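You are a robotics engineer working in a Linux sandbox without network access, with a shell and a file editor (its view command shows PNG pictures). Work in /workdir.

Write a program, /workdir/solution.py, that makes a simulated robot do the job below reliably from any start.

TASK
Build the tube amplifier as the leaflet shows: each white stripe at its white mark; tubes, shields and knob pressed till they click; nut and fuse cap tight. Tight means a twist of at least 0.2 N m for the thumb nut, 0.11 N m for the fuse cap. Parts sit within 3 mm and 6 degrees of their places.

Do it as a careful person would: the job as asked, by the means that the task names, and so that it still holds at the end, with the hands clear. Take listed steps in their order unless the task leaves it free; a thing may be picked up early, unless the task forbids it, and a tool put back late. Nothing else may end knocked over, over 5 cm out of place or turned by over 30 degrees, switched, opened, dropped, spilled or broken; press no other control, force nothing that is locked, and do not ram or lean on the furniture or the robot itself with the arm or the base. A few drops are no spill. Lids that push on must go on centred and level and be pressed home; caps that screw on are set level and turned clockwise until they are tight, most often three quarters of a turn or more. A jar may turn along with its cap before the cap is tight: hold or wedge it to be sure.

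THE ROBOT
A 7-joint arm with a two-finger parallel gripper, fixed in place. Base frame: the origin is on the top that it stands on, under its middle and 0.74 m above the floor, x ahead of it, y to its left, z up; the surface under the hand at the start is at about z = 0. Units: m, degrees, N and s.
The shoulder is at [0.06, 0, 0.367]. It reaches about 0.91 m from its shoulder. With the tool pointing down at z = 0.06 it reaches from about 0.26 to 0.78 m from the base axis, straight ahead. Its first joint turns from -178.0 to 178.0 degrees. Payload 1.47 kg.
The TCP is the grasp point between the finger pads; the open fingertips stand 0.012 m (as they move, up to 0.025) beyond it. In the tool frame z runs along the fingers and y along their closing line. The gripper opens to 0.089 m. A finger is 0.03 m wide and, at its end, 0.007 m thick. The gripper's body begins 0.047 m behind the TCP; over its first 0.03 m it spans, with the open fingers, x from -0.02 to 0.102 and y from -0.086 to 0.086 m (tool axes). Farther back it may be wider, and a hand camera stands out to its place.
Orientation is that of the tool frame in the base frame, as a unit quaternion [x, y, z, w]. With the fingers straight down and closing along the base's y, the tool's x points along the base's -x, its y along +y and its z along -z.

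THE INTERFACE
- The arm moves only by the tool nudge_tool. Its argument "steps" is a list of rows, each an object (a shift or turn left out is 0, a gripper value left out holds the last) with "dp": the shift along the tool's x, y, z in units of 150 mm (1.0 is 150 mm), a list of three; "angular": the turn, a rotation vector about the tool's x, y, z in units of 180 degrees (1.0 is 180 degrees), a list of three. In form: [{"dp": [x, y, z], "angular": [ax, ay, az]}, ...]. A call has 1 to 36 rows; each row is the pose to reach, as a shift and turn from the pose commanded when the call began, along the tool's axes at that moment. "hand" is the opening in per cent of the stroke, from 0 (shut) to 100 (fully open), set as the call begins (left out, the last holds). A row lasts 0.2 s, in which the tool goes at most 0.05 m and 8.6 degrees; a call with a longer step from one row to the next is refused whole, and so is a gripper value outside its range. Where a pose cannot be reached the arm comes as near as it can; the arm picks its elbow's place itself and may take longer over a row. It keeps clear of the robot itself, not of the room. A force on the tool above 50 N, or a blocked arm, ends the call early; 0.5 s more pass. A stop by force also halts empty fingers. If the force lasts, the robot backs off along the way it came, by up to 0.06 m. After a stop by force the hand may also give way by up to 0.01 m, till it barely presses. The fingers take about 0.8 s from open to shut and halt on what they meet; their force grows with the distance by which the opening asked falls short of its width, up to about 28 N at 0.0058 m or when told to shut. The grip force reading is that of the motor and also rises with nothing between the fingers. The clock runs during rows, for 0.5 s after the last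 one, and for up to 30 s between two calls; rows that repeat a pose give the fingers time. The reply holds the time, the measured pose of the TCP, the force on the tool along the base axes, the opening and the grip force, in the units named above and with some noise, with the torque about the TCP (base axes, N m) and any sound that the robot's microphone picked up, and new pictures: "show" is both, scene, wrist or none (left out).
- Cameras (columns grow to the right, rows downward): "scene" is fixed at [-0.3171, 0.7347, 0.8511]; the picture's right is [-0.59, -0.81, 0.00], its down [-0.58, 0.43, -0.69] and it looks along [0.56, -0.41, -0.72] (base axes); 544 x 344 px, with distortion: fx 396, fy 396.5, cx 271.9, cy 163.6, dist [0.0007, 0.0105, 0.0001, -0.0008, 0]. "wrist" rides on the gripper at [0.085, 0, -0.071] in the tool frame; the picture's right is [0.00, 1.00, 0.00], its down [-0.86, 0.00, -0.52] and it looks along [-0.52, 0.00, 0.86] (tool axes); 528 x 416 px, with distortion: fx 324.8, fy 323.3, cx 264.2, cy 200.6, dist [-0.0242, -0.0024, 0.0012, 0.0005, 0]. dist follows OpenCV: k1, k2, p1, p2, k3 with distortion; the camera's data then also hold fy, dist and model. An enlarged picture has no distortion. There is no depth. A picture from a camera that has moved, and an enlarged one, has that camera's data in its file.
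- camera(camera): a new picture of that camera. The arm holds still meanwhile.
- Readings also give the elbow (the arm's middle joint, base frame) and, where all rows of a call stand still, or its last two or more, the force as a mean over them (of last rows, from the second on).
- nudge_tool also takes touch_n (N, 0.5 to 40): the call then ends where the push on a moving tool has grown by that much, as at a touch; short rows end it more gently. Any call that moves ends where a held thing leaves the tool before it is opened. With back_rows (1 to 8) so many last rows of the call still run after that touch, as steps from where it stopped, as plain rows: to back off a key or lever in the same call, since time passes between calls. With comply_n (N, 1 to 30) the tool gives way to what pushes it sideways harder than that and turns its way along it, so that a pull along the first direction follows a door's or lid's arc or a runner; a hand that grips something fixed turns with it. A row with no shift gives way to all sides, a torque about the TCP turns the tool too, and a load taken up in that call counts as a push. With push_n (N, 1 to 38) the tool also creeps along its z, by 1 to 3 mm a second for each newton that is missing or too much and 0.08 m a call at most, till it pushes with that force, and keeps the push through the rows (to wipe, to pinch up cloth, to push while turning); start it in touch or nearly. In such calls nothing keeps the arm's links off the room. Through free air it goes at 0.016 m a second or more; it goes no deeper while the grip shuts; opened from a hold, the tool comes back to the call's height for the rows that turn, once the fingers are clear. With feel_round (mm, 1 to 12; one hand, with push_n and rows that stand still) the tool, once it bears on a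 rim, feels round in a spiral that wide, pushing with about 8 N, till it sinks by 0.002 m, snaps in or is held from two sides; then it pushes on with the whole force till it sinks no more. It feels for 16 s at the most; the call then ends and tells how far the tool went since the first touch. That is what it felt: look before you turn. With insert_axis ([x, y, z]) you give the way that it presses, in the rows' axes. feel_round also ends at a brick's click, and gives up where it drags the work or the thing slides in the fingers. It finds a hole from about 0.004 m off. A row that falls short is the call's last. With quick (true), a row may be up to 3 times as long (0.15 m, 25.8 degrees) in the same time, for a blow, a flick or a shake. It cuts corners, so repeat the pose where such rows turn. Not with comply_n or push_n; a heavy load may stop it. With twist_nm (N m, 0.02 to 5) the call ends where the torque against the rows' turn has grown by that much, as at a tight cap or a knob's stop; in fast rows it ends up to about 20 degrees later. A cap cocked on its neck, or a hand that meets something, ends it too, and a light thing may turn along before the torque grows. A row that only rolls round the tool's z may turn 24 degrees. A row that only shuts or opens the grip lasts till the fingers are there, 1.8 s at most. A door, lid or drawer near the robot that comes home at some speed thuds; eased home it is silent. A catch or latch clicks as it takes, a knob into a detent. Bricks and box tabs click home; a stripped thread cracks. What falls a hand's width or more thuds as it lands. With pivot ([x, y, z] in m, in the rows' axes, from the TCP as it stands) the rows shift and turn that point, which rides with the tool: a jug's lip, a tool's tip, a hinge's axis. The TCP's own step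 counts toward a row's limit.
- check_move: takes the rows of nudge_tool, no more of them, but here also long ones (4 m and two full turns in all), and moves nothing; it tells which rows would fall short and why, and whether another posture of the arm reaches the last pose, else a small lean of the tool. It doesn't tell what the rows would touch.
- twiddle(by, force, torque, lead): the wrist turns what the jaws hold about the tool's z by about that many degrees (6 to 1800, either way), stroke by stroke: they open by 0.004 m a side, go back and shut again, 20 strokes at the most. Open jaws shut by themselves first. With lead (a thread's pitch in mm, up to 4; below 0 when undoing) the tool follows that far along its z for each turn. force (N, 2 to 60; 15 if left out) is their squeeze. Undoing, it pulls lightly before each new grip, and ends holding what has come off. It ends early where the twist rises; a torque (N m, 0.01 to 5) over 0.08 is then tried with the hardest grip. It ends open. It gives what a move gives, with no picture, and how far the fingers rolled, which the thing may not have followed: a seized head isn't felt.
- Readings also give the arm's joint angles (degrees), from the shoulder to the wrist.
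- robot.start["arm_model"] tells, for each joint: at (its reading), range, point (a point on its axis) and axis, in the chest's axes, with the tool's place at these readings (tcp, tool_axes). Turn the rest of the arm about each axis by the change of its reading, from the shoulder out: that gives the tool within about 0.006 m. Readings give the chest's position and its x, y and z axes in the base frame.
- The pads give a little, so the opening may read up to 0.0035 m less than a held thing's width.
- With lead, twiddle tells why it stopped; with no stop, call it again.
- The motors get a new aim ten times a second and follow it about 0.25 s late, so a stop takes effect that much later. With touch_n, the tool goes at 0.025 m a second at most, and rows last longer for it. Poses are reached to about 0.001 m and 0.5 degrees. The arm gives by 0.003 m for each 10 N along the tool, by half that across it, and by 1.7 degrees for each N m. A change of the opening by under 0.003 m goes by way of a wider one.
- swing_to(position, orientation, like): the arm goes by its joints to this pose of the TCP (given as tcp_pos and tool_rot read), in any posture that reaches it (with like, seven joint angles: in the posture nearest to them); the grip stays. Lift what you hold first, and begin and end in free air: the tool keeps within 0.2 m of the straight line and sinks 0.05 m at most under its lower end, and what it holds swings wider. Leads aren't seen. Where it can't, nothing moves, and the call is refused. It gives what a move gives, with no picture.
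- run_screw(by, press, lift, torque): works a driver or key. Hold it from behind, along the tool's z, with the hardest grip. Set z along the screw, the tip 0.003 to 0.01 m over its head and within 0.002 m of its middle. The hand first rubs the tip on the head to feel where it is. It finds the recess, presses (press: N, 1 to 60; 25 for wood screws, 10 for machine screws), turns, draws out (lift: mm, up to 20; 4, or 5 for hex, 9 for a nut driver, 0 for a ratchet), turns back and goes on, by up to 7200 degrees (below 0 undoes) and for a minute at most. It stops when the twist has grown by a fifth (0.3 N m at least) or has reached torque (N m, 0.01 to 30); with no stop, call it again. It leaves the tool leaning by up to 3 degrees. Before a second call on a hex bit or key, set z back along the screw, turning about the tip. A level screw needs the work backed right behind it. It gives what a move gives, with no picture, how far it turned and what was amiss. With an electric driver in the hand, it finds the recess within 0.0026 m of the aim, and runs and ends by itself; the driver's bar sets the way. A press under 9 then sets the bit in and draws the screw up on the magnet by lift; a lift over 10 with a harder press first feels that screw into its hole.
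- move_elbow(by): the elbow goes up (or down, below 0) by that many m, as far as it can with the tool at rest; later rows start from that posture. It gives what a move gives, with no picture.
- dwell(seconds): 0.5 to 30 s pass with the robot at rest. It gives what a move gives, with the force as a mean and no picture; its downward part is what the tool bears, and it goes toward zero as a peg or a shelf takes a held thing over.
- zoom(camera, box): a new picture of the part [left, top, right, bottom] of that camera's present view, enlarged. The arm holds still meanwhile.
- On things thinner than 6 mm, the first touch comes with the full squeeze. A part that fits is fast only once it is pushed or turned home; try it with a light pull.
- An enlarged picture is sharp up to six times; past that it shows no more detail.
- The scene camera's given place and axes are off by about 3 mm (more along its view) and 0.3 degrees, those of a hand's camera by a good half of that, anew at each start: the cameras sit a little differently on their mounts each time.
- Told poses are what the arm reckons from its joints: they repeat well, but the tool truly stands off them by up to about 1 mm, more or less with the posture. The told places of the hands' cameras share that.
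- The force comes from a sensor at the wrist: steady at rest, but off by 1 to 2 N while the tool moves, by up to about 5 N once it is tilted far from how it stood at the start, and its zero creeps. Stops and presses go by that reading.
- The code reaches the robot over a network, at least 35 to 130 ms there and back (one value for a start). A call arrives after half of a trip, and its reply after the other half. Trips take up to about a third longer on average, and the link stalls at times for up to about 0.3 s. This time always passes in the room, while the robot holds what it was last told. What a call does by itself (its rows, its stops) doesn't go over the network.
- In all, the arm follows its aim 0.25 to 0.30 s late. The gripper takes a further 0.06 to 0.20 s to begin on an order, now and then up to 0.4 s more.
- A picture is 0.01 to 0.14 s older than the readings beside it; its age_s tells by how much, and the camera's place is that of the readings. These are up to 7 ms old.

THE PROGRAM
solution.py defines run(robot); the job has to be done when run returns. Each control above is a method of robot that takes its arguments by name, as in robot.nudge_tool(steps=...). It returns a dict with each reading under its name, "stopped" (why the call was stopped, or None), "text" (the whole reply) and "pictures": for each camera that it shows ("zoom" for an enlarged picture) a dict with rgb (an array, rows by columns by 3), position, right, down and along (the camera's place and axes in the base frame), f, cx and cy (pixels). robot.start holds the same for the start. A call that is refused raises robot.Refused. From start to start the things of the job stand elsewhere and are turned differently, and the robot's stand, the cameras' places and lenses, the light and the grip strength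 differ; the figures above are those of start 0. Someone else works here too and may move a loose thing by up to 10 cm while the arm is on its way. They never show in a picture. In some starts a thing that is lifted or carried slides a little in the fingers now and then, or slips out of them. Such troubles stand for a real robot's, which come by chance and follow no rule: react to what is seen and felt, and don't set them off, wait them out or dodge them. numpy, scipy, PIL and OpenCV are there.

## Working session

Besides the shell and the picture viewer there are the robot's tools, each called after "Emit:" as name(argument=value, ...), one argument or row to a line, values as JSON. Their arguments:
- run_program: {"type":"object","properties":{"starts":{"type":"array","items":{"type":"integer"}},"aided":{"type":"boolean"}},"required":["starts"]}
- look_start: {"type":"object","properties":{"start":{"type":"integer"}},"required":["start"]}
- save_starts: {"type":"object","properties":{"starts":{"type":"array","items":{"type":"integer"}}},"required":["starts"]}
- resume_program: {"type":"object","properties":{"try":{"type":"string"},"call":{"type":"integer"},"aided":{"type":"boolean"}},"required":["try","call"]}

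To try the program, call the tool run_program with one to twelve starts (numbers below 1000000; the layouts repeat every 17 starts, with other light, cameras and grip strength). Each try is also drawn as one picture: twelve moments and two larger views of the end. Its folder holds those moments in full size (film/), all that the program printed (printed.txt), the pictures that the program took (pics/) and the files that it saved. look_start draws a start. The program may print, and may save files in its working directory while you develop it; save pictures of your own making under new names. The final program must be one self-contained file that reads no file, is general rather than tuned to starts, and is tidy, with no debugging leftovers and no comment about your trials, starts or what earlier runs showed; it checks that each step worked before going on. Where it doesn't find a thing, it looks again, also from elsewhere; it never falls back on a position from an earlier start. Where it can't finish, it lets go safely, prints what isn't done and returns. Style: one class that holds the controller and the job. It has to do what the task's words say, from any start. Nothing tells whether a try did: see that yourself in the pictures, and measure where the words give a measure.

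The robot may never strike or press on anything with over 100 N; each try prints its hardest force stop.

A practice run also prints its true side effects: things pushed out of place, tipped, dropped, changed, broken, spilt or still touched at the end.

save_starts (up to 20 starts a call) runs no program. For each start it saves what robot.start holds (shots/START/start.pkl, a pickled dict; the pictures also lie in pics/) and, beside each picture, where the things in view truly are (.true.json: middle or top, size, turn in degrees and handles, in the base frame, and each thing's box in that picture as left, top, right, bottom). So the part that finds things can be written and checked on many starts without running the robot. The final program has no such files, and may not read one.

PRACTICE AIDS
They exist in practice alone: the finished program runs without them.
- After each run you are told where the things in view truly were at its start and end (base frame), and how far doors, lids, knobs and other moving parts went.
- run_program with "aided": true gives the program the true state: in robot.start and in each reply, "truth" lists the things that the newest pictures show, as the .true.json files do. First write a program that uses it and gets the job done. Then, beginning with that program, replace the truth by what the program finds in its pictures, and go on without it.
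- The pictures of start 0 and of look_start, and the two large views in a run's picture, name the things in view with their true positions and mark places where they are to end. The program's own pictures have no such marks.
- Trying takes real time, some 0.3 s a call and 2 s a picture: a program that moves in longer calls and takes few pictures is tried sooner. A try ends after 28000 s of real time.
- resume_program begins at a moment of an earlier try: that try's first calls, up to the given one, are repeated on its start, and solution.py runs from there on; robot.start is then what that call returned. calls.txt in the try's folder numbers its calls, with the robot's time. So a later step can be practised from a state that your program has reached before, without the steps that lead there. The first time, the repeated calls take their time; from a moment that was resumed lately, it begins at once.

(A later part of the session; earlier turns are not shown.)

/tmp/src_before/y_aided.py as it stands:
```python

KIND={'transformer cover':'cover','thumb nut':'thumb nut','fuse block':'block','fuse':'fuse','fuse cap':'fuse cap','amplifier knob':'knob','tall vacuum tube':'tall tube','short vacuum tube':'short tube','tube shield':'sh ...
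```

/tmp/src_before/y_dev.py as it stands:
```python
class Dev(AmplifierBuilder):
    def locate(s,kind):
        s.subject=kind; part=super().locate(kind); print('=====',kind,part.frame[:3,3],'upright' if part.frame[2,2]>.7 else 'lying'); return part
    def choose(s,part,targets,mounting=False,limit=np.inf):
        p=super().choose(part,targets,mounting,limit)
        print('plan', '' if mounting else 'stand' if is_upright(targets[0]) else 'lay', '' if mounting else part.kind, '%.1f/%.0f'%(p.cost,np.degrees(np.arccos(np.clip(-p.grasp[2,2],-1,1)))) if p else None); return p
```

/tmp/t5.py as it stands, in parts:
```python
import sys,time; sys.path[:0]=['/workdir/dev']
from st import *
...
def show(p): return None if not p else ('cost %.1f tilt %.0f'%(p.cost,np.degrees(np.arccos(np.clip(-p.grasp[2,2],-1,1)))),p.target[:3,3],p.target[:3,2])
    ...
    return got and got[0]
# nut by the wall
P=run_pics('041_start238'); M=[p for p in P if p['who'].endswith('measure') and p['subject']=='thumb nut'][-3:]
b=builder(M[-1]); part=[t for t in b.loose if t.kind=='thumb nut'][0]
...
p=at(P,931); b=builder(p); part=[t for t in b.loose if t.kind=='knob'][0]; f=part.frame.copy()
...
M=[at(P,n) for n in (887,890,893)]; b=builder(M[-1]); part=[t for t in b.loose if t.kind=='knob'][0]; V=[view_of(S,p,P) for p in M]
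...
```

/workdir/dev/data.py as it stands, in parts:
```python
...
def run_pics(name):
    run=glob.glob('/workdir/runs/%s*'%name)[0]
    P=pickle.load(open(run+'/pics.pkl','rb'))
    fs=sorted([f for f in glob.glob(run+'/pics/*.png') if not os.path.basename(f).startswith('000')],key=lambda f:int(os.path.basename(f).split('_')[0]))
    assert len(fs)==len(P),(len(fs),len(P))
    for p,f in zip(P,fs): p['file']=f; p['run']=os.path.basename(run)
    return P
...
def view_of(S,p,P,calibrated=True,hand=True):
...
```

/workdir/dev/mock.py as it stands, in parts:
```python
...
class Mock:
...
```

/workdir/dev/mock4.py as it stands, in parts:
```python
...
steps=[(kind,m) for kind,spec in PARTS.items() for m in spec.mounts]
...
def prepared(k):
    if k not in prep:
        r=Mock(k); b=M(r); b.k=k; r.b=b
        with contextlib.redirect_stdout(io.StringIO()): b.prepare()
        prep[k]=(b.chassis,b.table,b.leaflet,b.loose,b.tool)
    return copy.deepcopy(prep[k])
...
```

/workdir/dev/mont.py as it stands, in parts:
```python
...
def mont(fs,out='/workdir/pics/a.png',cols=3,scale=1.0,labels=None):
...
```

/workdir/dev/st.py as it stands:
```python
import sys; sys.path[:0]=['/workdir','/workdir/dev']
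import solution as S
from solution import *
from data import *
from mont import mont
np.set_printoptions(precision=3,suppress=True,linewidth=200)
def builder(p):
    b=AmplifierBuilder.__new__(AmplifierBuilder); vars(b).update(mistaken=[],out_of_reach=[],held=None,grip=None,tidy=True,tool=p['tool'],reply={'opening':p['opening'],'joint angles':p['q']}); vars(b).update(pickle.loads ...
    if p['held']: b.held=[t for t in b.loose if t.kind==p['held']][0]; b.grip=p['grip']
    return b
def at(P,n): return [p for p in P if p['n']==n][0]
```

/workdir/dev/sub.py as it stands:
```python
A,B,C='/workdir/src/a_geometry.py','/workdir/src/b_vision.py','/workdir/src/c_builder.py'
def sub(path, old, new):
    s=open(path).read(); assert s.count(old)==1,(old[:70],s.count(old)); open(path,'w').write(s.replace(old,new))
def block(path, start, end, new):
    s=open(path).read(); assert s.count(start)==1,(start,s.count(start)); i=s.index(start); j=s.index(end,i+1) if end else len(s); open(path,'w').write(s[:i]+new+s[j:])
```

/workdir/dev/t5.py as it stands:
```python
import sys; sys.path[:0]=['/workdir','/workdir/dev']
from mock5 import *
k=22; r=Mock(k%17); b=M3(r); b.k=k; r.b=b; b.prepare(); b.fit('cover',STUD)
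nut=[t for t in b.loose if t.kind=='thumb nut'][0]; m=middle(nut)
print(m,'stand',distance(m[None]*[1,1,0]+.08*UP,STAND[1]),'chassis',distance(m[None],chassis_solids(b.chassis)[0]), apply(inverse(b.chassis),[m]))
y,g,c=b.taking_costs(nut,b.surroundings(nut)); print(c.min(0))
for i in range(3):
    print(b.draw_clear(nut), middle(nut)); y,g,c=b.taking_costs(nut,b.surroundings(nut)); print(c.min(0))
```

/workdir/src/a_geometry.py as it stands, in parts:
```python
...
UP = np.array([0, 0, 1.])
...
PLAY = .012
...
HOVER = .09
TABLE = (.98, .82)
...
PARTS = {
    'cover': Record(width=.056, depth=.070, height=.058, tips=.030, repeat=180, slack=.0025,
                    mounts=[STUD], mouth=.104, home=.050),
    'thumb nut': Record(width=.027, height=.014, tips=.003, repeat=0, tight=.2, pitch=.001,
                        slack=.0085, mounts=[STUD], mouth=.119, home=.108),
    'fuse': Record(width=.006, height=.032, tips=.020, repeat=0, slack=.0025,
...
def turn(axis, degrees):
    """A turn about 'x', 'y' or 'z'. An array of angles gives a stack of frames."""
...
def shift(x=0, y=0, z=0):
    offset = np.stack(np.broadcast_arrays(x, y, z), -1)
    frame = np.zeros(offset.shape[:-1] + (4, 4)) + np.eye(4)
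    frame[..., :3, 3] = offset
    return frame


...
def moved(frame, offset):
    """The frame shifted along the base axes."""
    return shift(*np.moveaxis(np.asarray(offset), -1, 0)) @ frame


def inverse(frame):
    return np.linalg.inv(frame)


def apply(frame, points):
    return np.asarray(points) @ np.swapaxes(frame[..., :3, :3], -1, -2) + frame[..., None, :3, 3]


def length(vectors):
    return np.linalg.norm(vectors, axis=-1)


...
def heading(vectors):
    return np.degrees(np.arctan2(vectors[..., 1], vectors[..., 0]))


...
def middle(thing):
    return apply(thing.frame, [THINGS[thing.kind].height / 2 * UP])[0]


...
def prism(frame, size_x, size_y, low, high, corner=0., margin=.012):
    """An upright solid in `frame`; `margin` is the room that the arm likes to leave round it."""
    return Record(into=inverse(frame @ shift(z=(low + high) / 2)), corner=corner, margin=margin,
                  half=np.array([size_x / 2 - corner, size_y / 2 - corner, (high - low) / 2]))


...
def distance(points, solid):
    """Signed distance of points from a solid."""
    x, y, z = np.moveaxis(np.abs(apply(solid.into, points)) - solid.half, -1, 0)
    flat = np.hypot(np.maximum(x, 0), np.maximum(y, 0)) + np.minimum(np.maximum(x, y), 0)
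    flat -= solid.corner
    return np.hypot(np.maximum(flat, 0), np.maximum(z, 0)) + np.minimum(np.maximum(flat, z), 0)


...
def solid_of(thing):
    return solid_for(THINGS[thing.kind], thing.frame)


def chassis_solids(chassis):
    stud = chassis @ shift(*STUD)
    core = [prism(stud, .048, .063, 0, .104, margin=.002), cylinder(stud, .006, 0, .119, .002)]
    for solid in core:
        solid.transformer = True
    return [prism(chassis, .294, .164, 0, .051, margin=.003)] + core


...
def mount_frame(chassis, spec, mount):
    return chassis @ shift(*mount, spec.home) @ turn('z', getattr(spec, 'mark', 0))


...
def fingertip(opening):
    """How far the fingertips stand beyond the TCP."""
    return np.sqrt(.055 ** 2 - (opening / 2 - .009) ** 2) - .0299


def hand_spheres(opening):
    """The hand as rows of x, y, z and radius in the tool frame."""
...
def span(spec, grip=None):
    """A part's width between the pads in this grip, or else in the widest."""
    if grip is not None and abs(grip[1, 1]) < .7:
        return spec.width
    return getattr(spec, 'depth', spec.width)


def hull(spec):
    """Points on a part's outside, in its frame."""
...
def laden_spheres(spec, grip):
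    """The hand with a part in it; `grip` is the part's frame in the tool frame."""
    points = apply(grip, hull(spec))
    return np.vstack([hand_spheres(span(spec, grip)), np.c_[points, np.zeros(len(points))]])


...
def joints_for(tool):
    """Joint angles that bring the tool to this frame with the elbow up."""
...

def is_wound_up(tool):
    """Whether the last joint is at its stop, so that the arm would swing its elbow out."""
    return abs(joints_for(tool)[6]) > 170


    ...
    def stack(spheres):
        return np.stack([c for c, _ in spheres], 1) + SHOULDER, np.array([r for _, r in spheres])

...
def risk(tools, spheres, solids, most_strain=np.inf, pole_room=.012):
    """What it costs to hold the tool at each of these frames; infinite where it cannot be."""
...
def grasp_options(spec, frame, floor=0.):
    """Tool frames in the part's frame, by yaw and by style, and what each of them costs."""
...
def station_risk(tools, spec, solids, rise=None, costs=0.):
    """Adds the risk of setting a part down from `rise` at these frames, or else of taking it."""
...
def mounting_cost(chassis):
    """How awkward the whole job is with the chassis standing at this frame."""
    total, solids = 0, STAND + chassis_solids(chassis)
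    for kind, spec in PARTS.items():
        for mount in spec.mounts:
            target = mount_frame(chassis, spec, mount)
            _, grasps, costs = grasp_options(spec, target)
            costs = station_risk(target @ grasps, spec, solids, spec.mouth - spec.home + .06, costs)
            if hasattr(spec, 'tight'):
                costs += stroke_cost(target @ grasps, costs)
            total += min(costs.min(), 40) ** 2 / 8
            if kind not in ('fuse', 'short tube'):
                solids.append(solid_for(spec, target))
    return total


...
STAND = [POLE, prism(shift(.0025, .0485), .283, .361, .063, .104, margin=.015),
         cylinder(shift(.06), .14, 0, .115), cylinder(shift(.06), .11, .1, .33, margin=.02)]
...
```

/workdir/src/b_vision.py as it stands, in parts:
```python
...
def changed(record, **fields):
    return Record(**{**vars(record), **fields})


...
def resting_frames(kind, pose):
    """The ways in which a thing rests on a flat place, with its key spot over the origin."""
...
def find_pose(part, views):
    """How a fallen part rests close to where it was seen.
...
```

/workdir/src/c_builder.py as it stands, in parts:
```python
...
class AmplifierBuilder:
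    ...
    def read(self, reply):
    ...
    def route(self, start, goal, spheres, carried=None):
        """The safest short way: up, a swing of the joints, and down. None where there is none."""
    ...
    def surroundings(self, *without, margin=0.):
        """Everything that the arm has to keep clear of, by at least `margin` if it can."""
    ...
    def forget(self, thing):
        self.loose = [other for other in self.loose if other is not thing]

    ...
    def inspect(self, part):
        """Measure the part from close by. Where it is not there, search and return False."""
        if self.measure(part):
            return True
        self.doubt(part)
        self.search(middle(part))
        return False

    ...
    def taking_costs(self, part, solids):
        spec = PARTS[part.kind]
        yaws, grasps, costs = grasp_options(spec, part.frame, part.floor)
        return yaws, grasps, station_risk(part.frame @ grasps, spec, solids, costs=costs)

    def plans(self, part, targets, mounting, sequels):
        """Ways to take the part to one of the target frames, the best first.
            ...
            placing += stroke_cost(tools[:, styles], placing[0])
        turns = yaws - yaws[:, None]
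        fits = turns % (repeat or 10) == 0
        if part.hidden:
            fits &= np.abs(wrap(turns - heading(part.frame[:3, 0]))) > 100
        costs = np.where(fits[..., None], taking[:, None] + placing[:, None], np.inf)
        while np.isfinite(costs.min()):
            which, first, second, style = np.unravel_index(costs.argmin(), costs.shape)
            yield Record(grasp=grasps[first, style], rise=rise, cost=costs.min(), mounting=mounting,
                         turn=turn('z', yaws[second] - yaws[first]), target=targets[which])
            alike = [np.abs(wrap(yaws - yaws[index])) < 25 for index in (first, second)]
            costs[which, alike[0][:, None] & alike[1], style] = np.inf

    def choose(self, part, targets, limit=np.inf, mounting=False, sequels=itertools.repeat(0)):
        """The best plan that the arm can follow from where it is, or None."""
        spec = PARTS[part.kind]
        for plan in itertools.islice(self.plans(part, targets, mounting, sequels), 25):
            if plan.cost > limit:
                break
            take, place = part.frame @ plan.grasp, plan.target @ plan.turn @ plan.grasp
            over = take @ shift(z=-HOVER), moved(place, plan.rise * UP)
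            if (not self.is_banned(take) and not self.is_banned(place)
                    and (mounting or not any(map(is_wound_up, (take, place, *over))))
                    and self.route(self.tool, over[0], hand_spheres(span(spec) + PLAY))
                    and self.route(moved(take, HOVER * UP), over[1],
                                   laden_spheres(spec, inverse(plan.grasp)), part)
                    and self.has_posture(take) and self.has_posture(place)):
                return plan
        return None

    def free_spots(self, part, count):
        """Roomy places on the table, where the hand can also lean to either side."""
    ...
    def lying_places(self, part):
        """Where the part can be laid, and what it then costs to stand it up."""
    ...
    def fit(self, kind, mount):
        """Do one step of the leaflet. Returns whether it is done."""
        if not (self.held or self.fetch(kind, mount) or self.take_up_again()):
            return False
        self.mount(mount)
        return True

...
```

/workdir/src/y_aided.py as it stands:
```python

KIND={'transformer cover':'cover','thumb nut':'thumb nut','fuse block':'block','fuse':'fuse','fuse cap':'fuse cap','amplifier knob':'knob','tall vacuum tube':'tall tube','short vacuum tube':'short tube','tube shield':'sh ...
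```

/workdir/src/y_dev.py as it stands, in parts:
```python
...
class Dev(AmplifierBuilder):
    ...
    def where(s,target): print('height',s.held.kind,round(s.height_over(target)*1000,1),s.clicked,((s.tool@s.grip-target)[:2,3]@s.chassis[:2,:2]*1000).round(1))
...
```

```bash
cd /workdir; cat > /tmp/t6.py <<'E'
exec(open('/tmp/t5.py').read().split('# nut by')[0])
P=run_pics('041_start238'); M=[p for p in P if p['who'].endswith('measure') and p['subject']=='thumb nut'][-3:]
b=builder(M[-1]); part=[t for t in b.loose if t.kind=='thumb nut'][0]
part.frame=find_pose(part,[view_of(S,p,P) for p in M]).frame
yaws,grasps,c=grasp_options(PARTS[part.kind],part.frame,part.floor); tilt=np.degrees(np.arccos(-grasps[0,:,2,2])).round()
_,_,tk=b.taking_costs(part,b.surroundings(part))
for t in np.unique(tilt): print(t,c[:,tilt==t].min(),tk[:,tilt==t].min())
up=changed(part,frame=shift(*middle(part)[:2])); yaws,grasps,tk=b.taking_costs(up,b.surroundings(part)); print(tk.min(0), (up.frame@grasps)[0,:,2,3])
print([(t.kind,middle(t)) for t in b.loose if length(middle(t)-middle(part))<.15])
E
python3 /tmp/t6.py
```

```text
45.0 inf inf
55.0 inf inf
65.0 inf inf
78.0 inf inf
90.0 inf inf
105.0 inf inf
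125.0 1.7042907326865175 3.528940907036114
135.0 2.4573645031783204 4.107269264120854
155.0 3.533184175309468 5.809600837137388
175.0 1.919454667112747 inf
[   inf    inf  6.683    inf  4.798    inf  5.246  9.038  6.686  9.373    inf 13.439    inf] [0.028 0.03  0.03  0.031 0.031 0.032 0.032 0.032 0.032 0.031 0.031 0.03  0.03 ]
[('block', array([ 0.249, -0.096,  0.007])), ('fuse', array([ 0.249, -0.096,  0.016])), ('fuse cap', array([ 0.257, -0.151,  0.013])), ('thumb nut', array([ 0.268, -0.238,  0.007]))]
```

```bash
cd /workdir; cat >> /tmp/t6.py <<'E'
print('spots',b.free_spots(part,4))
laid,seq=b.lying_places(part); print(seq)
rest=resting_frames(part.kind,'overturned')[0]; spec=PARTS[part.kind]
for T,sq in ((laid,seq),(moved(rest,b.free_spots(part,3)),itertools.repeat(0))):
  for plan in itertools.islice(b.plans(part,T,False,sq),6):
    take, place = part.frame @ plan.grasp, plan.target @ plan.turn @ plan.grasp
    over = take @ shift(z=-HOVER), moved(place, plan.rise * UP)
    print(show(plan),[is_wound_up(t) for t in (take,place,*over)],bool(b.route(b.tool, over[0], hand_spheres(span(spec) + PLAY))),bool(b.route(moved(take, HOVER * UP), over[1],laden_spheres(spec, inverse(plan.grasp)), part)))
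  print('--')
E
python3 /tmp/t6.py | tail -18
```

```text
90.0 inf inf
105.0 inf inf
125.0 1.7042907326865175 3.528940907036114
135.0 2.4573645031783204 4.107269264120854
155.0 3.533184175309468 5.809600837137388
175.0 1.919454667112747 inf
[   inf    inf  6.683    inf  4.798    inf  5.246  9.038  6.686  9.373    inf 13.439    inf] [0.028 0.03  0.03  0.031 0.031 0.032 0.032 0.032 0.032 0.031 0.031 0.03  0.03 ]
[('block', array([ 0.249, -0.096,  0.007])), ('fuse', array([ 0.249, -0.096,  0.016])), ('fuse cap', array([ 0.257, -0.151,  0.013])), ('thumb nut', array([ 0.268, -0.238,  0.007]))]
spots [array([-0.073,  0.492,  0.   ]), array([0.023, 0.494, 0.   ]), array([-0.07 ,  0.372,  0.   ]), array([0.026, 0.374, 0.   ])]
[0.33  0.      inf   inf   inf 0.341 1.073   inf   inf   inf 0.405 0.193   inf   inf   inf 0.413 0.195   inf   inf   inf]
--
('cost 4.0 tilt 125', array([-0.073,  0.492,  0.014]), array([ 0., -0., -1.])) [np.True_, np.False_, np.True_, np.False_] True True
('cost 4.1 tilt 125', array([-0.073,  0.492,  0.014]), array([ 0., -0., -1.])) [np.True_, np.False_, np.True_, np.False_] True True
('cost 4.3 tilt 125', array([-0.07 ,  0.372,  0.014]), array([ 0., -0., -1.])) [np.True_, np.False_, np.True_, np.False_] True True
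('cost 4.4 tilt 125', array([0.023, 0.494, 0.014]), array([ 0., -0., -1.])) [np.True_, np.False_, np.True_, np.False_] True True
('cost 4.5 tilt 135', array([-0.073,  0.492,  0.014]), array([ 0., -0., -1.])) [np.True_, np.False_, np.False_, np.False_] True True
('cost 4.6 tilt 125', array([-0.07 ,  0.372,  0.014]), array([ 0., -0., -1.])) [np.True_, np.True_, np.True_, np.False_] True True
--
```

```bash
cd /workdir; cat > /tmp/e2.py <<'E'
import sys; sys.path[:0]=['/workdir/dev']
from sub import *
sub(C,'''                    and (mounting or not any(map(is_wound_up, (take, place, *over))))
''','''                    and (mounting or not is_wound_up(place, over[1]))
''')
sub(C,'''            yield Record(grasp=grasps[first, style], rise''','''            take = part.frame @ grasps[first, style]
            if not mounting and is_wound_up(take, take @ shift(z=-HOVER)):
                costs[:, first, :, style] = np.inf
                continue
            yield Record(grasp=grasps[first, style], rise''')
sub(A,'''def is_wound_up(tool):
    """Whether the last joint is at its stop, so that the arm would swing its elbow out."""
    return abs(joints_for(tool)[6]) > 170''','''def is_wound_up(*tools):
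    """Whether the last joint comes to its stop, where the arm would swing its elbow out."""
    return any(abs(joints_for(tool)[6]) > 170 for tool in tools)''')
E
python3 /tmp/e2.py; dev/mk.sh y_aided.py; python3 /tmp/t5.py | head -7; cat dev/mall.sh; ls dev; sed -n 1,60p dev/mock4.py
```

```text
2190 /workdir/solution.py
[ 0. -0. -1.]
15 ('cost 5.4 tilt 135', array([-0.073,  0.492,  0.014]), array([ 0., -0., -1.])) 3.0s
22 ('cost 5.4 tilt 135', array([-0.073,  0.492,  0.014]), array([ 0., -0., -1.])) 3.0s
40 ('cost 5.4 tilt 135', array([-0.073,  0.492,  0.014]), array([ 0., -0., -1.])) 3.1s
15 ('cost 3.8 tilt 155', array([0.216, 0.319, 0.022]), array([ 0.675, -0.737,  0.   ])) 3.1s
[-57.56   31.246  -0.025 131.453   1.536  42.292   1.05 ]
True [0.856 0.309 0.   ]
cd /workdir; export OMP_NUM_THREADS=1 OPENBLAS_NUM_THREADS=1; timeout 500 python3 dev/mock.py 0 1 2 3 4 5 6 7 8 > /tmp/m1 2>&1 & timeout 500 python3 dev/mock.py 9 10 11 12 13 14 15 16 > /tmp/m2 2>&1; wait; cat /tmp/m1 /tmp/m2 | sed 's/  */ /g; s/plan //g'
cal.pkl
cal.py
cam.py
data.py
drops.py
e1.py
e2.py
e3.py
e4.py
e5.py
e6.py
final_v1.py
final_v2.py
final_v2b.py
grips.pkl
kin.py
kin_exp.py
lg.sh
lib0.py
mall.sh
mk.sh
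mock.py
mock2.py
mock3.py
mock4.py
mock5.py
mont.py
ov.py
ov2.py
res.py
src_bak_0010
src_bak_0200
src_bak_0310
src_bak_0500
src_bak_0555
src_bak_0900
st.py
sub.py
t1.py
t10.py
t11.py
t12.py
t13.py
t2.py
t3.py
t4.py
t5.py
t6.py
t7.py
t8.py
t9.py
tables.pkl
tri.pkl
tri.py
truth.py
v1.py
v2.py
v3.py
v4.py
v5.py
v6.py
v7.py
w1.py
w10.py
w11.py
w12.py
w13.py
w14.py
w15.py
w16.py
w17.py
w18.py
w19.py
w2.py
w20.py
w21.py
w22.py
w23.py
w3.py
w30.py
w31.py
w32.py
w33.py
w34.py
w35.py
w36.py
w37.py
w4.py
w40.py
w41.py
w42.py
w5.py
w6.py
w7.py
w8.py
w9.py
world.py
x
import sys; sys.path[:0]=['/workdir','/workdir/dev']
import mock
from mock import *
L=[mock.layout(k) for k in range(17)]
steps=[(kind,m) for kind,spec in PARTS.items() for m in spec.mounts]
prep={}
def prepared(k):
    if k not in prep:
        r=Mock(k); b=M(r); b.k=k; r.b=b
        with contextlib.redirect_stdout(io.StringIO()): b.prepare()
        prep[k]=(b.chassis,b.table,b.leaflet,b.loose,b.tool)
    return copy.deepcopy(prep[k])
def case(seed):
    g=np.random.default_rng(seed); k=seed%17
    r=Mock(k); b=M(r); b.k=k; r.b=b; b.rnd=g
    b.chassis,b.table,b.leaflet,b.loose,r.T=prepared(k); b.tool=r.T; b.surveyed=True
    while True:
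        i=g.integers(len(steps)); kind=steps[i][0]
        if kind!='fuse': break
    for kd,m in steps[:i]:
        c=[t for t in b.loose if t.kind==kd]; t=c[g.integers(len(c))]; b.forget(t)
        b.fitted.append(changed(t,frame=mount_frame(b.chassis,PARTS[kd],m),mount=m))
    c=[t for t in b.loose if t.kind==kind]; t=c[g.integers(len(c))]
    if t.frame[2,3]>.003 and is_upright(t.frame): return None
    for _ in range(200):
        F=moved(t.frame,g.uniform(.04,.1)*turn('z',g.uniform(0,360))[:3,0]); pts=apply(F,hull(PARTS[kind])); m=middle(changed(t,frame=F))
        ok=all(distance(pts,s).min()>.008 for s in b.surroundings(t) if s.margin>.002 and s.half[0]<.4)
        ok&=(np.abs(apply(inverse(b.table),pts)[:,:2])<np.array(TABLE)/2-.02).all()
        ok&=distance(pts*[1,1,0]+.08*UP,STAND[1]).min()>.005
        ok&=distance(pts*[1,1,0],prism(b.leaflet,.42,.19,-1,1)).min()>.002
        ok&=length((m-SHOULDER)[:2])<.74
        if ok: break
    else: return None
    t.frame=F
    for o in c:
        if o is not t: o.kind=kind; o.later=True
    loc=b.locate
    b.locate=lambda kd: (b.inspect(t),print('=====',kd),t)[2] if any(t is o for o in b.loose) else None
    return b,t,steps[i]
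if __name__=='__main__':
  for seed in map(int,sys.argv[1:]):
    c=case(seed)
    if not c: continue
    b,t,step=c; m=middle(t); f=io.StringIO(); t0=time.time()
    with contextlib.redirect_stdout(f):
        try: ok=b.fit(*step)
        except RuntimeError as e: ok=False; print('ERR',e)
    Ls=[l for l in f.getvalue().split('\n') if not l.startswith(('[','height','stroke','stock','rack','twist','tight'))]
    txt=re.sub(' +',' ',' '.join(Ls).replace('===== ','| ').replace('plan ','').replace('thumb ','').replace(' tube',''))
    worst=max(map(float,re.findall(r'(\d+\.\d)/',txt)),default=0)
    st=distance(m[None]*[1,1,0]+.08*UP,STAND[1])[0]; ch=distance(m[None],chassis_solids(b.chassis)[0])[0]; tb=(np.array(TABLE)/2-np.abs(apply(inverse(b.table),[m])[0,:2])).min(); lf=distance(m[None]*[1,1,0],prism(b.leaflet,.42,.19,-1,1))[0]
    print(seed,seed%17,step[0],m[:2].round(3),'r %.2f stand %.0f chassis %.0f edge %.0f leaf %.0f'%(length((m-SHOULDER)[:2]),1e3*st,1e3*ch,1e3*tb,1e3*lf),'%.0fs'%(time.time()-t0),'ok' if ok and 'NOLOOK' not in txt else 'BAD','worst %.0f'%worst,txt[:160] if not ok or worst>15 or 'NOLOOK' in txt else '',flush=True)
```

```bash
cd /workdir; dev/mk.sh y_aided.py y_dev.py; W=130 bash dev/mall.sh | cut -c1-150 | tail -40
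```

```text
2226 /workdir/solution.py
0 14s cpu, 434 robot | cover 1.8/16 | nut 8.9/16 nut tightened to 0.50 N m | fuse 2.3/16 | cap 5.9/16 cap tightened to 
1 16s cpu, 432 robot | cover 0.6/8 | nut 6.2/8 nut tightened to 0.50 N m | fuse 2.5/25 | cap 4.3/16 cap tightened to 0.
2 16s cpu, 482 robot | cover 0.3/8 | nut 5.1/0 nut tightened to 0.50 N m | fuse 1.9/16 | cap 5.9/16 cap tightened to 0.
3 15s cpu, 450 robot | cover 0.3/8 | nut 5.5/0 nut tightened to 0.50 N m | fuse 2.5/25 | cap 6.8/16 cap tightened to 0.
4 14s cpu, 423 robot | cover 0.3/8 | nut 5.7/8 nut tightened to 0.50 N m | fuse 2.5/16 | cap 6.5/16 cap tightened to 0.
5 18s cpu, 475 robot | cover 0.0/0 | nut 11.8/25 nut tightened to 0.50 N m | fuse 3.1/25 | cap 3.6/16 cap tightened to 
6 14s cpu, 453 robot | cover 0.3/8 | nut 5.2/8 nut tightened to 0.50 N m | fuse 2.5/25 | cap 4.4/16 cap tightened to 0.
7 12s cpu, 446 robot | cover 0.3/8 | nut 5.0/8 nut tightened to 0.50 N m | fuse 2.2/16 | cap 6.1/16 cap tightened to 0.
8 14s cpu, 477 robot | cover 1.1/16 | nut 7.0/16 nut tightened to 0.50 N m | fuse 2.8/25 | cap 7.7/25 cap tightened to 
9 22s cpu, 539 robot stand nut 0.0/0 | cover 0.3/8 | nut 5.0/0 nut tightened to 0.50 N m | fuse 2.3/16 | cap 6.4/1
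10 18s cpu, 455 robot | cover 0.2/0 | nut 4.7/0 nut tightened to 0.50 N m | fuse 1.6/16 | cap 4.7/16 cap tightened to 0.
11 16s cpu, 447 robot | cover 1.2/8 | nut 6.3/8 nut tightened to 0.50 N m | fuse 1.8/16 | cap 5.4/16 cap tightened to 0.
12 17s cpu, 459 robot | cover 0.3/8 | nut 5.6/8 nut tightened to 0.50 N m | fuse 1.0/16 | cap 3.7/16 cap tightened to 0.
13 16s cpu, 541 robot stand cap 0.0/0 | cover 0.3/8 | nut 4.9/0 nut tightened to 0.50 N m | fuse 1.8/16 | cap 5.2/1
14 15s cpu, 425 robot | cover 0.0/0 | nut 6.1/8 nut tightened to 0.50 N m | fuse None stand fuse None None stan
15 16s cpu, 473 robot | cover 0.0/0 | nut 4.5/0 nut tightened to 0.50 N m | fuse 0.3/8 | cap 2.0/0 cap tightened to 0.50
16 23s cpu, 495 robot | cover 0.6/8 | nut 4.7/0 nut tightened to 0.50 N m | fuse 2.8/25 | cap 8.4/16 cap tightened to 0.
```

```bash
cd /workdir; cat dev/mock.py; echo ------; cat dev/mock3.py
```

```text
import sys,io,contextlib,time,copy,glob,re; sys.path[:0]=['/workdir','/workdir/dev']
import solution as S
from solution import *
from cam import start
from data import *
class Mock:
    class Refused(Exception): pass
    def __init__(s,k):
        s.start=start(k); s.T=shift(*s.start['tcp_pos']); s.T[:3,:3]=Rotation.from_quat(s.start['tool_rot']).as_matrix(); s.o=.089; s.t=0; s.b=None; s.turns=0
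    def rep(s,stopped=None,text=''):
        return dict(tcp_pos=s.T[:3,3].tolist(),tool_rot=Rotation.from_matrix(s.T[:3,:3]).as_quat().tolist(),opening=s.o,stopped=stopped,text=text,time_s=s.t,pictures={**s.start['pictures'],'zoom':s.start['pictures']['wrist']},contact_force=[0,0,0],finger_force=0,moment=[0,0,.5*(s.turns==0)],**{'joint angles':[0]*7})
    def nudge_tool(s,steps,hand=None,**k):
        assert 0<len(steps)<=36
        if hand is not None: s.o=hand*.00089 if hand else s.b.w
        T0=s.T; prev=np.eye(4); Pv=shift(*k.get('pivot',(0,0,0)))
        for r in steps:
            D=Pv@shift(*(np.array(r.get('dp',[0,0,0]))*.15))@spin(np.array(r.get('angular',[0,0,0]))*np.pi)@inverse(Pv)
            e=inverse(prev)@D; assert length(e[:3,3])<.05; prev=D; s.T=T0@D; s.t+=.2
        s.t+=.6
        if 'push_n' in k: return s.rep(text='heard: snap')
        if 'twist_nm' in k:
            s.turns+=len(steps)*8
            if s.turns>500: s.turns=0; return s.rep('twist')
        return s.rep()
    def swing_to(s,position,orientation,like):
        s.T=shift(*position); s.T[:3,:3]=Rotation.from_quat(orientation).as_matrix(); s.t+=3
        return s.rep()
    def check_move(s,steps): return s.rep(text='ok')
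    def camera(s,**k): return s.rep()
    zoom=camera
def layout(k):
    run=os.path.basename(glob.glob('/workdir/runs/0[12][90]_start%d'%(68+k))[0]); return pickle.loads(pickle.load(open('/workdir/runs/'+run+'/pics.pkl','rb'))[-1]['state'])
class M(Dev):
    def survey(s):
        st=layout(s.k%17); s.chassis,s.table,s.leaflet,s.loose=st['chassis'],st['table'],st['leaflet'],st['loose']; s.rnd=np.random.default_rng(s.k)
        home=turn('z',heading(s.chassis[:3,3]-SHOULDER)); home=moved(home@shift(.36,0,.4)@turn('x',180),SHOULDER*[1,1,0]); s.swing(home,joints_for(home))
        for k in s.missing(): s.loose.append(Record(kind=k,frame=shift(*s.free_spots(None,1)[0])))
        for t in s.loose: t.scores=[1,0]; t.fallen=t.hidden=False; t.floor=t.frame[2,3] if is_upright(t.frame) else 0.
        if os.environ.get('SWEEP'):
            pl=s.resting_places(); v=s.sweep(pl[pl[:,2]==0],.36); n=sum(sees(mask_solids(x,s.surroundings(*s.loose)),[middle(t) for t in s.loose]).astype(int) for x in v); print('sweep',len(v),'%.0fs'%s.robot.t,n); raise KeyError
    def grasp(s,tool,width,*a): s.w=width; return super().grasp(tool,width,*a)
    def inspect(s,part):
        if not s.look_at(middle(part),.2,(22,32)): print('NOLOOK')
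        return True
    def put_down(s,t,fl):
        p=s.held; lying=not is_upright(p.frame); super().put_down(t,fl)
        if lying and (is_upright(p.frame) or not p.fallen): p.frame=p.frame@turn('z',s.rnd.uniform(0,360))
    def check_place(s,p): return True
    def check_grip(s): pass
    def check_chassis(s,v): return 0
    def close_up(s,p): return Record(frame=s.tool@s.camera)
    def picture(s,*a): return None
    def resists_a_pull(s): return True
    def search(s,c): print('SEARCH')
def _seat(p,v):
    az=wrap(heading(v.frame[:3,3]-middle(p))-heading(p.frame[:3,0]))
    if 'tube' not in p.kind: return True,0
    if abs(az)>30: print('az%.0f'%az)
    return True,0 if abs(az)<45 else None
S.judge_seat=_seat
S.find_seat=lambda p,v,x:(p.frame,0)
S.settle=lambda t,v: changed(t,scores=[0,0])
if __name__=='__main__':
  for k in map(int,sys.argv[1:]):
    r=Mock(k%17); b=M(r); b.k=k; r.b=b; t=time.time(); f=io.StringIO()
    try:
        with contextlib.redirect_stdout(f): b.build()
    except KeyError: pass
    L=[l for l in f.getvalue().split('\n') if not l.startswith(('[','height','stroke','stock','rack','twist','tight'))]
    txt=' '.join((l.split('[')[0] if l[:3]=='===' else l).replace('===== ','| ') for l in L)
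    txt=txt.replace('thumb ','').replace(' tube','').replace('fuse cap','cap'); txt=re.sub(r'drag cost (\d+\.\d)\d*',r'drag \1',txt); txt=re.sub(r'slide costs \[.*?\]','',txt)
    print(k,'%.0fs cpu, %.0f robot'%(time.time()-t,r.t),txt[:int(os.environ.get("W",600))],flush=True)
------
import sys; sys.path[:0]=['/workdir','/workdir/dev']
import mock
from mock import *
L=[mock.layout(k) for k in range(17)]
FAR=max(length((middle(t)-SHOULDER)[:2]) for st in L for t in st['loose'])
LEFT=('holder','tall tube','short tube','shield')
def mixed(seed):
    r=np.random.default_rng(seed); k=seed%17
    while True:
        i,j=r.integers(17,size=2); st=copy.deepcopy(L[k]); things=[]
        for src,left in ((i,True),(j,False)):
            D=st['table']@shift(*r.normal(size=2)*.008)@inverse(L[src]['table'])
            things+=[changed(t,frame=D@t.frame) for t in L[src]['loose'] if (t.kind in LEFT)==left]
        if len(things)!=13: continue
        body=chassis_solids(st['chassis'])[0]; ok=True
        for t in things:
            pts=apply(t.frame,hull(THINGS[t.kind])); m=middle(t)
            ok&=distance(pts,body).min()>.012 and length((m-SHOULDER)[:2])<FAR and length(m[:2])>.15
            ok&=distance(m[None]*[1,1,0]+.08*UP,STAND[1])[0]>(0 if t.kind in('fuse','block') else .02 if t.kind=='holder' else .04)
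            ok&=distance(pts*[1,1,0],prism(st['leaflet'],.42,.19,-1,1)).min()>.002
            ok&=all(length((m-middle(o))[:2])>.06 for o in things if (o.kind in LEFT)!=(t.kind in LEFT))
        if ok: st['loose']=things; print('mix',k,i,j); return st
class M3(M):
    def survey(s):
        mock.layout=lambda k: mixed(s.k); super().survey()
for k in map(int,sys.argv[1:]) if __name__=='__main__' else []:
    r=Mock(k%17); b=M3(r); b.k=k; r.b=b; t=time.time(); f=io.StringIO()
    with contextlib.redirect_stdout(f): b.build()
    Ls=[l for l in f.getvalue().split('\n') if not l.startswith(('[','height','stroke','stock','rack','twist','tight'))]
    txt=' '.join((l.split('[')[0] if l[:3]=='===' else l).replace('===== ','| ') for l in Ls)
    txt=txt.replace('thumb ','').replace(' tube','').replace('fuse cap','cap').replace('plan ',''); txt=re.sub(' +',' ',txt)
    worst=max(map(float,re.findall(r'(\d+\.\d)/',txt)),default=0)
    bad='All done' not in txt or 'NOLOOK' in txt or ':' in txt
    print(k,'%.0fs'%(time.time()-t),'BAD '+txt[:900] if bad else 'ok %s worst %.0f'%(txt[:12],worst),flush=True)
```

```bash
cd /workdir; cat > dev/mock6.py <<'E'
import sys; sys.path[:0]=['/workdir','/workdir/dev']
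from mock4 import *
def fallen(seed):
    g=np.random.default_rng(seed); k=seed%17
    r=Mock(k); b=M(r); b.k=k; r.b=b; b.rnd=g
    b.chassis,b.table,b.leaflet,b.loose,r.T=prepared(k); b.tool=r.T; b.surveyed=True
    i=g.integers(len(steps)); kind=steps[i][0]; spec=PARTS[kind]
    for kd,m in steps[:i]:
        c=[t for t in b.loose if t.kind==kd]; t=c[g.integers(len(c))]; b.forget(t)
        b.fitted.append(changed(t,frame=mount_frame(b.chassis,PARTS[kd],m),mount=m))
    c=[t for t in b.loose if t.kind==kind]; t=c[g.integers(len(c))]
    goal=mount_frame(b.chassis,spec,steps[i][1])[:3,3]; origin=middle(t)
    pose=g.choice(['lying'] if 'tube' in kind or kind=='fuse' else ['lying','overturned','standing'])
    for _ in range(300):
        p=origin+g.uniform(0,1)*(goal-origin)+g.normal(size=3)*.05; p[2]=0
        if distance(p[None]+.02*UP,chassis_solids(b.chassis)[0])[0]<-.005: p[2]=.051
        R=resting_frames(kind,pose); F=R[g.integers(len(R))]; F=turn('z',g.uniform(0,360))@F; F=moved(F,p-middle(changed(t,frame=F))*[1,1,0])
        pts=apply(F,hull(spec)); m=middle(changed(t,frame=F))
        ok=all(distance(pts+.002*UP,s).min()>0 for s in b.surroundings(t))
        ok&=(np.abs(apply(inverse(b.table),pts)[:,:2])<np.array(TABLE)/2).all()
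        if ok: break
    else: return None
    t.frame=F; t.fallen=True; t.floor=p[2]
    b.locate=lambda kd: (b.inspect(t),print('=====',kd),t)[2] if any(t is o for o in b.loose) else None
    dc=b.draw_clear
    def draw(part):
        f=part.frame.copy(); ok=dc(part); print('draw',ok)
        if ok: part.frame=moved(part.frame,(part.frame-f)[:3,3])
        return ok
    b.draw_clear=draw
    return b,t,steps[i],pose
if __name__=='__main__':
  for seed in map(int,sys.argv[1:]):
    c=fallen(seed)
    if not c: continue
    b,t,step,pose=c; m=middle(t); f=io.StringIO(); t0=time.time()
    near=min([(distance(m[None],solid_of(o))[0],o.kind) for o in b.loose+b.fitted if o is not t])
    with contextlib.redirect_stdout(f):
        try: ok=b.fit(*step)
        except RuntimeError as e: ok=False; print('ERR',e)
    Ls=[l for l in f.getvalue().split('\n') if not l.startswith(('[','height','stroke','stock','rack','twist','tight')) and 'tightened' not in l]
    txt=re.sub(' +',' ',' '.join(Ls).replace('===== ','| ').replace('plan ','').replace('thumb ','').replace(' tube',''))
    worst=max(map(float,re.findall(r'(\d+\.\d)/',txt)),default=0)
    st=distance(m[None]*[1,1,0]+.08*UP,STAND[1])[0]; ch=distance(m[None],chassis_solids(b.chassis)[0])[0]; tb=(np.array(TABLE)/2-np.abs(apply(inverse(b.table),[m])[0,:2])).min(); lf=distance(m[None]*[1,1,0],prism(b.leaflet,.42,.19,-1,1))[0]
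    print(seed,seed%17,step[0],pose,m.round(3),'stand %.0f chassis %.0f edge %.0f leaf %.0f near %.0f %s'%(1e3*st,1e3*ch,1e3*tb,1e3*lf,1e3*near[0],near[1]),'%.0fs'%(time.time()-t0),'ok' if ok else 'BAD','worst %.0f'%worst,'moves',txt.count('|')-1,txt[:100] if not ok else '',flush=True)
E
export OMP_NUM_THREADS=1 OPENBLAS_NUM_THREADS=1
timeout 420 python3 dev/mock6.py $(seq 1000 1200) > /tmp/f1 2>&1 & timeout 420 python3 dev/mock6.py $(seq 2000 2200) > /tmp/f2 2>&1; wait; cat /tmp/f1 /tmp/f2 | grep -c ' ok '; cat /tmp/f1 /tmp/f2 | grep -v ' ok ' | cut -c1-190
```

```text
125
1000 14 fuse lying [ 0.269 -0.018  0.003] stand 125 chassis 19 edge 344 leaf 255 near 111 tall tube 16s BAD worst 0 moves 0 | fuse stand fuse None lay fuse None stand fuse None lay fuse None
1003 0 fuse cap lying [ 0.168 -0.097  0.013] stand 24 chassis 130 edge 179 leaf 295 near 59 block 13s BAD worst 0 moves 0 | fuse cap stand fuse cap None lay fuse cap None stand fuse cap None
1035 15 fuse lying [0.445 0.08  0.003] stand 301 chassis 15 edge 300 leaf 87 near 62 block 16s BAD worst 0 moves 0 | fuse stand fuse None lay fuse None stand fuse None lay fuse None stand fu
1037 0 knob lying [0.209 0.069 0.066] stand 65 chassis 15 edge 345 leaf 238 near 31 cover 14s BAD worst 0 moves 0 | knob stand knob None lay knob None stand knob None lay knob None stand kno
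1073 2 knob lying [ 0.079 -0.157  0.015] stand 25 chassis 52 edge 318 leaf 284 near 107 fuse cap 16s BAD worst 0 moves 0 | knob stand knob None lay knob None stand knob None lay knob None st
1086 15 short tube lying [0.222 0.242 0.066] stand 79 chassis 15 edge 343 leaf 135 near 18 tall tube 17s BAD worst 0 moves 0 | short stand short None lay short None stand short None lay shor
1088 0 thumb nut overturned [0.215 0.1   0.058] stand 71 chassis 7 edge 362 leaf 233 near 23 cover 18s BAD worst 0 moves 0 | nut stand nut None lay nut None lay nut None stand nut None lay n
1089 1 thumb nut lying [ 0.077 -0.145  0.014] stand 13 chassis 127 edge 231 leaf 289 near 69 block 17s BAD worst 0 moves 0 | nut stand nut None lay nut None stand nut None lay nut None stand
1091 3 tall tube lying [ 0.341 -0.109  0.068] stand 197 chassis 17 edge 360 leaf 144 near 23 tall tube 16s BAD worst 0 moves 0 | tall stand tall None lay tall None stand tall None lay tall N
2000 11 fuse lying [0.215 0.083 0.054] stand 71 chassis 3 edge 361 leaf 246 near 17 cover 12s BAD worst 0 moves 0 | fuse stand fuse None lay fuse None stand fuse None lay fuse None stand fus
2006 0 thumb nut standing [0.194 0.009 0.007] stand 50 chassis 26 edge 285 leaf 253 near 75 knob 2s BAD worst 0 moves 0 | nut None stand nut None None stand nut None None stand nut None None
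2023 0 tall tube lying [0.284 0.376 0.018] stand 203 chassis 42 edge 328 leaf 169 near 22 holder 16s BAD worst 0 moves 0 | tall stand tall None lay tall None stand tall None lay tall None st
2024 1 fuse lying [ 0.249 -0.163  0.003] stand 109 chassis 9 edge 340 leaf 121 near 49 block 15s BAD worst 0 moves 0 | fuse stand fuse None lay fuse None stand fuse None lay fuse None stand 
2032 9 knob overturned [-0.028 -0.111  0.009] stand -17 chassis 159 edge 189 leaf 390 near 184 block 18s BAD worst 0 moves 0 | knob stand knob None lay knob None lay knob None stand knob Non
Traceback (most recent call last):
  File "/workdir/dev/mock6.py", line 39, in <module>
    try: ok=b.fit(*step)
            ~~~~~^^^^^^^
  File "/workdir/solution.py", line 2158, in fit
    if not (self.held or self.fetch(kind, mount) or self.take_up_again()):
                         ~~~~~~~~~~^^^^^^^^^^^^^
  File "/workdir/solution.py", line 2019, in fetch
    if shifted or limit > 15 and part.fallen and self.draw_clear(part):
                                                 ~~~~~~~~~~~~~~~^^^^^^
  File "/workdir/dev/mock6.py", line 27, in draw
    f=part.frame.copy(); ok=dc(part); print('draw',ok)
                            ~~^^^^^^
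  File "/workdir/solution.py", line 1848, in draw_clear
    self.travel(moved(tools[best], HOVER * UP), 0)
    ~~~~~~~~~~~^^^^^^^^^^^^^^^^^^^^^^^^^^^^^^^^^^^
  File "/workdir/solution.py", line 1225, in travel
    self.move(rest[0], .04, **options)
    ~~~~~~~~~^^^^^^^^^^^^^^^^^^^^^^^^^
  File "/workdir/solution.py", line 1133, in move
    return self.follow([self.tool, goal], stride, **options)
           ~~~~~~~~~~~^^^^^^^^^^^^^^^^^^^^^^^^^^^^^^^^^^^^^^
  File "/workdir/solution.py", line 1126, in follow
    self.read(self.robot.nudge_tool(steps=self.rows(origin, batch), **options))
              ~~~~~~~~~~~~~~~~~~~~~^^^^^^^^^^^^^^^^^^^^^^^^^^^^^^^^^^^^^^^^^^^
  File "/workdir/dev/mock.py", line 14, in nudge_tool
    if hand is not None: s.o=hand*.00089 if hand else s.b.w
                                                      ^^^^^
AttributeError: 'M' object has no attribute 'w'
```

```bash
cd /workdir; sed -i 's/    t.frame=F; t.fallen=True; t.floor=p\[2\]/    t.frame=F; t.fallen=True; t.floor=p[2]; b.w=0/' dev/mock6.py; cat > /tmp/t7.py <<'E'
import sys; sys.path[:0]=['/workdir','/workdir/dev']
from mock6 import *
np.set_printoptions(precision=3,suppress=True,linewidth=200)
ims=[];lab=[]
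for seed in (1000,1003,1035,1037,1073,1086,1088,1089,1091,2000,2006,2023,2024,2032):
    with contextlib.redirect_stdout(io.StringIO()): self,part,step,pose=fallen(seed)
    spec, solids, stroke = PARTS[part.kind], self.surroundings(part), .028
    under = np.r_[middle(part)[:2], part.floor - .003]
    ways, outline = turn('z', np.arange(0, 360, 15.)), apply(part.frame, hull(spec))
    steps = np.array([0, .25, 1])[:, None, None] * stroke * ways[:, :3, 0]
    room, support = np.full((3, len(ways)), .04), False
    for solid in solids:
        if distance(under[None], solid)[0] < 0: support |= distance(under + 1.5 * steps[2], solid) < 0
        else: room = np.minimum(room, distance(outline + steps[:, :, None], solid).min(-1))
    gain = np.where(support & (room[1] > room[0] - .001), room[2] - room[0], 0)
    rolls = abs(part.frame[2, 2]) < .7 and not hasattr(spec, 'depth')
    yaws, aheads = map(np.ravel, np.meshgrid(*(((0, 180), (-.005, 0)) if rolls else ((0, 90, 180, 270), (0, .005, .01)))))
    top = shift(*under[:2], outline[:, 2].max() + fingertip(0))
    tools = top @ ways[:, None] @ shift(aheads) @ turn('z', yaws) @ turn('x', 180)
    stations = np.array([tools, moved(tools, steps[2][:, None]), moved(tools, .04 * UP)])
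    costs = risk(stations, hand_spheres(0), solids).max(0)
    print(seed,part.kind,pose,'room',room[0,0].round(3),'gain',gain.max().round(3),'finite hand',np.isfinite(costs).sum(),'both',(np.isfinite(costs)&(gain>.008)[:,None]).sum())
    # plan view
    m=middle(part); im=np.full((300,300,3),200,np.uint8); xs=np.linspace(.15,-.15,300)
    G=np.stack(np.meshgrid(m[0]+xs,m[1]+xs,indexing='ij'),-1)
    H=np.zeros((300,300))
    for z in np.arange(.002,.2,.01):
        pts=np.dstack([G,np.full((300,300),z)])
        for s in solids: H[distance(pts,s)<0]=z
    im=cv2.applyColorMap(np.uint8(H/.2*255),cv2.COLORMAP_VIRIDIS)
    pts=np.dstack([G,np.full((300,300),m[2])]); im[distance(pts,solid_of(part))<0]=(0,0,255)
    ims.append(im); lab.append(f'{seed} {part.kind}')
from mont import mont
mont(ims,labels=lab,cols=5,scale=.8)
E
python3 /tmp/t7.py
```

```text
1000 fuse lying room 0.01 gain 0.028 finite hand 0 both 0
1003 fuse cap lying room 0.04 gain 0.0 finite hand 0 both 0
1035 fuse lying room 0.002 gain 0.026 finite hand 0 both 0
1037 knob lying room 0.015 gain 0.014 finite hand 0 both 0
1073 knob lying room 0.035 gain 0.005 finite hand 0 both 0
1086 short tube lying room 0.002 gain 0.011 finite hand 4 both 0
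1088 thumb nut overturned room 0.011 gain 0.021 finite hand 0 both 0
1089 thumb nut lying room 0.037 gain 0.003 finite hand 0 both 0
1091 tall tube lying room 0.004 gain 0.0 finite hand 12 both 0
2000 fuse lying room 0.01 gain 0.028 finite hand 0 both 0
2006 thumb nut standing room 0.013 gain 0.027 finite hand 0 both 0
2023 tall tube lying room 0.003 gain 0.006 finite hand 62 both 0
2024 fuse lying room 0.001 gain 0.026 finite hand 0 both 0
2032 knob overturned room 0.04 gain 0.0 finite hand 0 both 0
```

View /workdir/pics/a.png

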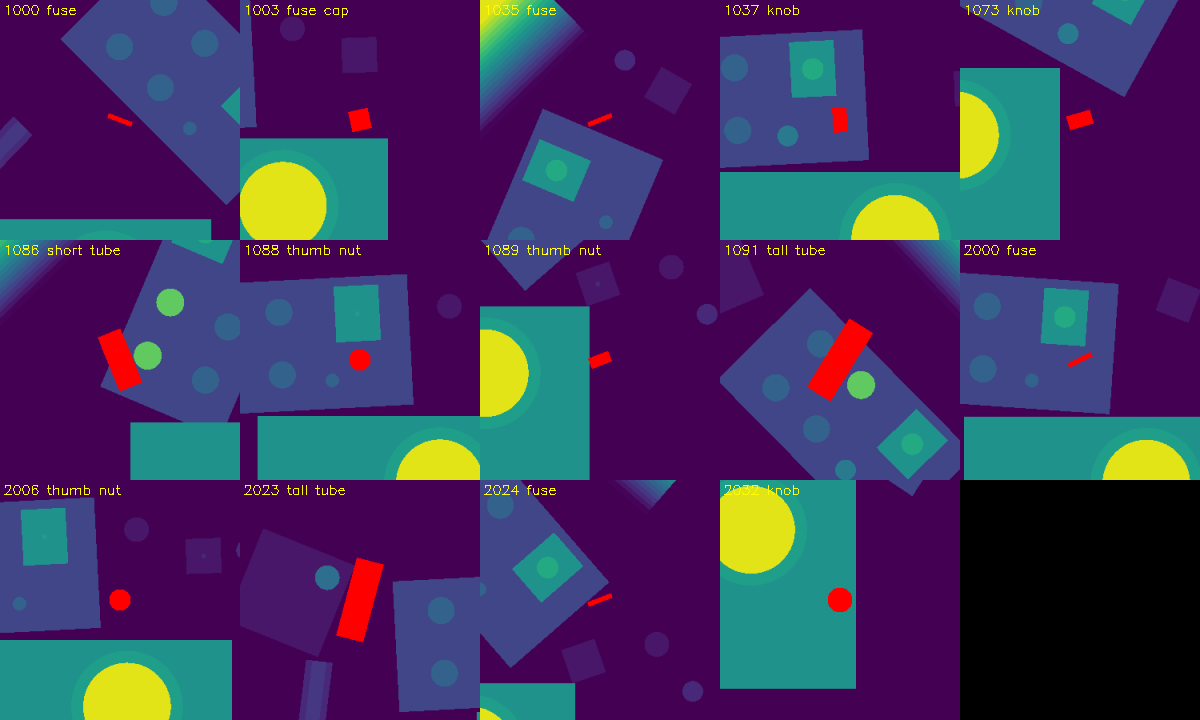

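```bash
cd /workdir; cat > /tmp/t8.py <<'E'
import sys; sys.path[:0]=['/workdir','/workdir/dev']
from mock6 import *
np.set_printoptions(precision=3,suppress=True,linewidth=200)
for seed in (1000,1003,1035,1037,1073,1086,1088,1089,1091,2000,2006,2023,2024,2032):
    with contextlib.redirect_stdout(io.StringIO()): self,part,step,pose=fallen(seed)
    spec, solids = PARTS[part.kind], self.surroundings(part)
    out=''
    if pose=='lying' and spec.height<.04:
        box=Record(width=spec.width,depth=spec.height,height=spec.width,tips=.25*spec.width)
        frame=shift(*middle(part)[:2],part.floor)@turn('z',heading(part.frame[:3,2])+90)
        tilts=np.array([0,10,-10,20,-20,30,-30,40,-40,50,-50])
        for x in (0,):
            tools=frame@turn('z',[[0],[180]])@shift(z=spec.width/2)@turn('x',180)@turn('y',tilts)
            best=[]
            for ax in (-.011,-.006,0,.006,.011):
                T=tools@shift(ax,0,min(.004,spec.width/2)-fingertip(spec.height))
                low=apply(T,[(s*.015,0,fingertip(spec.height)) for s in (-1,1)])[...,2].min(-1)
                T=moved(T,np.maximum(part.floor+.0016-low,0)[...,None]*UP)
                c=apply(inverse(T),[middle(part)])[...,0,:]
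                depth=fingertip(spec.height)-c[...,2]
                r=station_risk(T,Record(width=spec.height),solids)
                r=np.where(depth>-.1*spec.width,r,np.inf)
                best.append(r.min())
            out=np.round(best,1)
    # leaning draw
    under = np.r_[middle(part)[:2], part.floor - .003]
    ways, outline = turn('z', np.arange(0, 360, 15.)), apply(part.frame, hull(spec))
    top = shift(*under[:2], outline[:, 2].max())
    res=[]
    for lean in (0,15,25,35):
        T=top@ways[:,None]@turn('x',180)@np.array([turn('x',lean),turn('x',-lean),turn('y',lean)@shift(.012),turn('y',-lean)@shift(-.012),turn('y',lean)@shift(-.012),turn('y',-lean)@shift(.012)])@shift(z=-fingertip(0))
        res.append(risk(np.array([T,moved(T,.04*UP)]),hand_spheres(0),solids).max(0).min())
    print(seed,part.kind,pose,'ends',out,'draw',np.round(res,1))
E
python3 /tmp/t8.py
```

```text
1000 fuse lying ends [inf inf inf inf inf] draw [inf 0.8 0.1 0.1]
1003 fuse cap lying ends [1.1 0.2 0.3 0.3 0.3] draw [inf 3.6 0.4 0. ]
1035 fuse lying ends [inf inf inf inf inf] draw [0. 0. 0. 0.]
1037 knob lying ends [4.7 4.2 inf inf inf] draw [inf 3.  0.6 0.4]
1073 knob lying ends [2.9 3.  1.2 inf inf] draw [inf 2.1 0.1 0. ]
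1086 short tube lying ends  draw [0. 0. 0. 0.]
1088 thumb nut overturned ends  draw [inf 3.1 1.6 1.1]
1089 thumb nut lying ends [ inf 12.   2.9  1.8  1.8] draw [inf 3.7 1.1 0.6]
1091 tall tube lying ends  draw [0. 0. 0. 0.]
2000 fuse lying ends [inf inf inf inf inf] draw [inf 3.9 5.4 4.8]
2006 thumb nut standing ends  draw [inf inf 0.8 0. ]
2023 tall tube lying ends  draw [0. 0. 0. 0.]
2024 fuse lying ends [inf inf inf inf inf] draw [1.8 inf 1.5 0.6]
2032 knob overturned ends  draw [inf inf inf inf]
```

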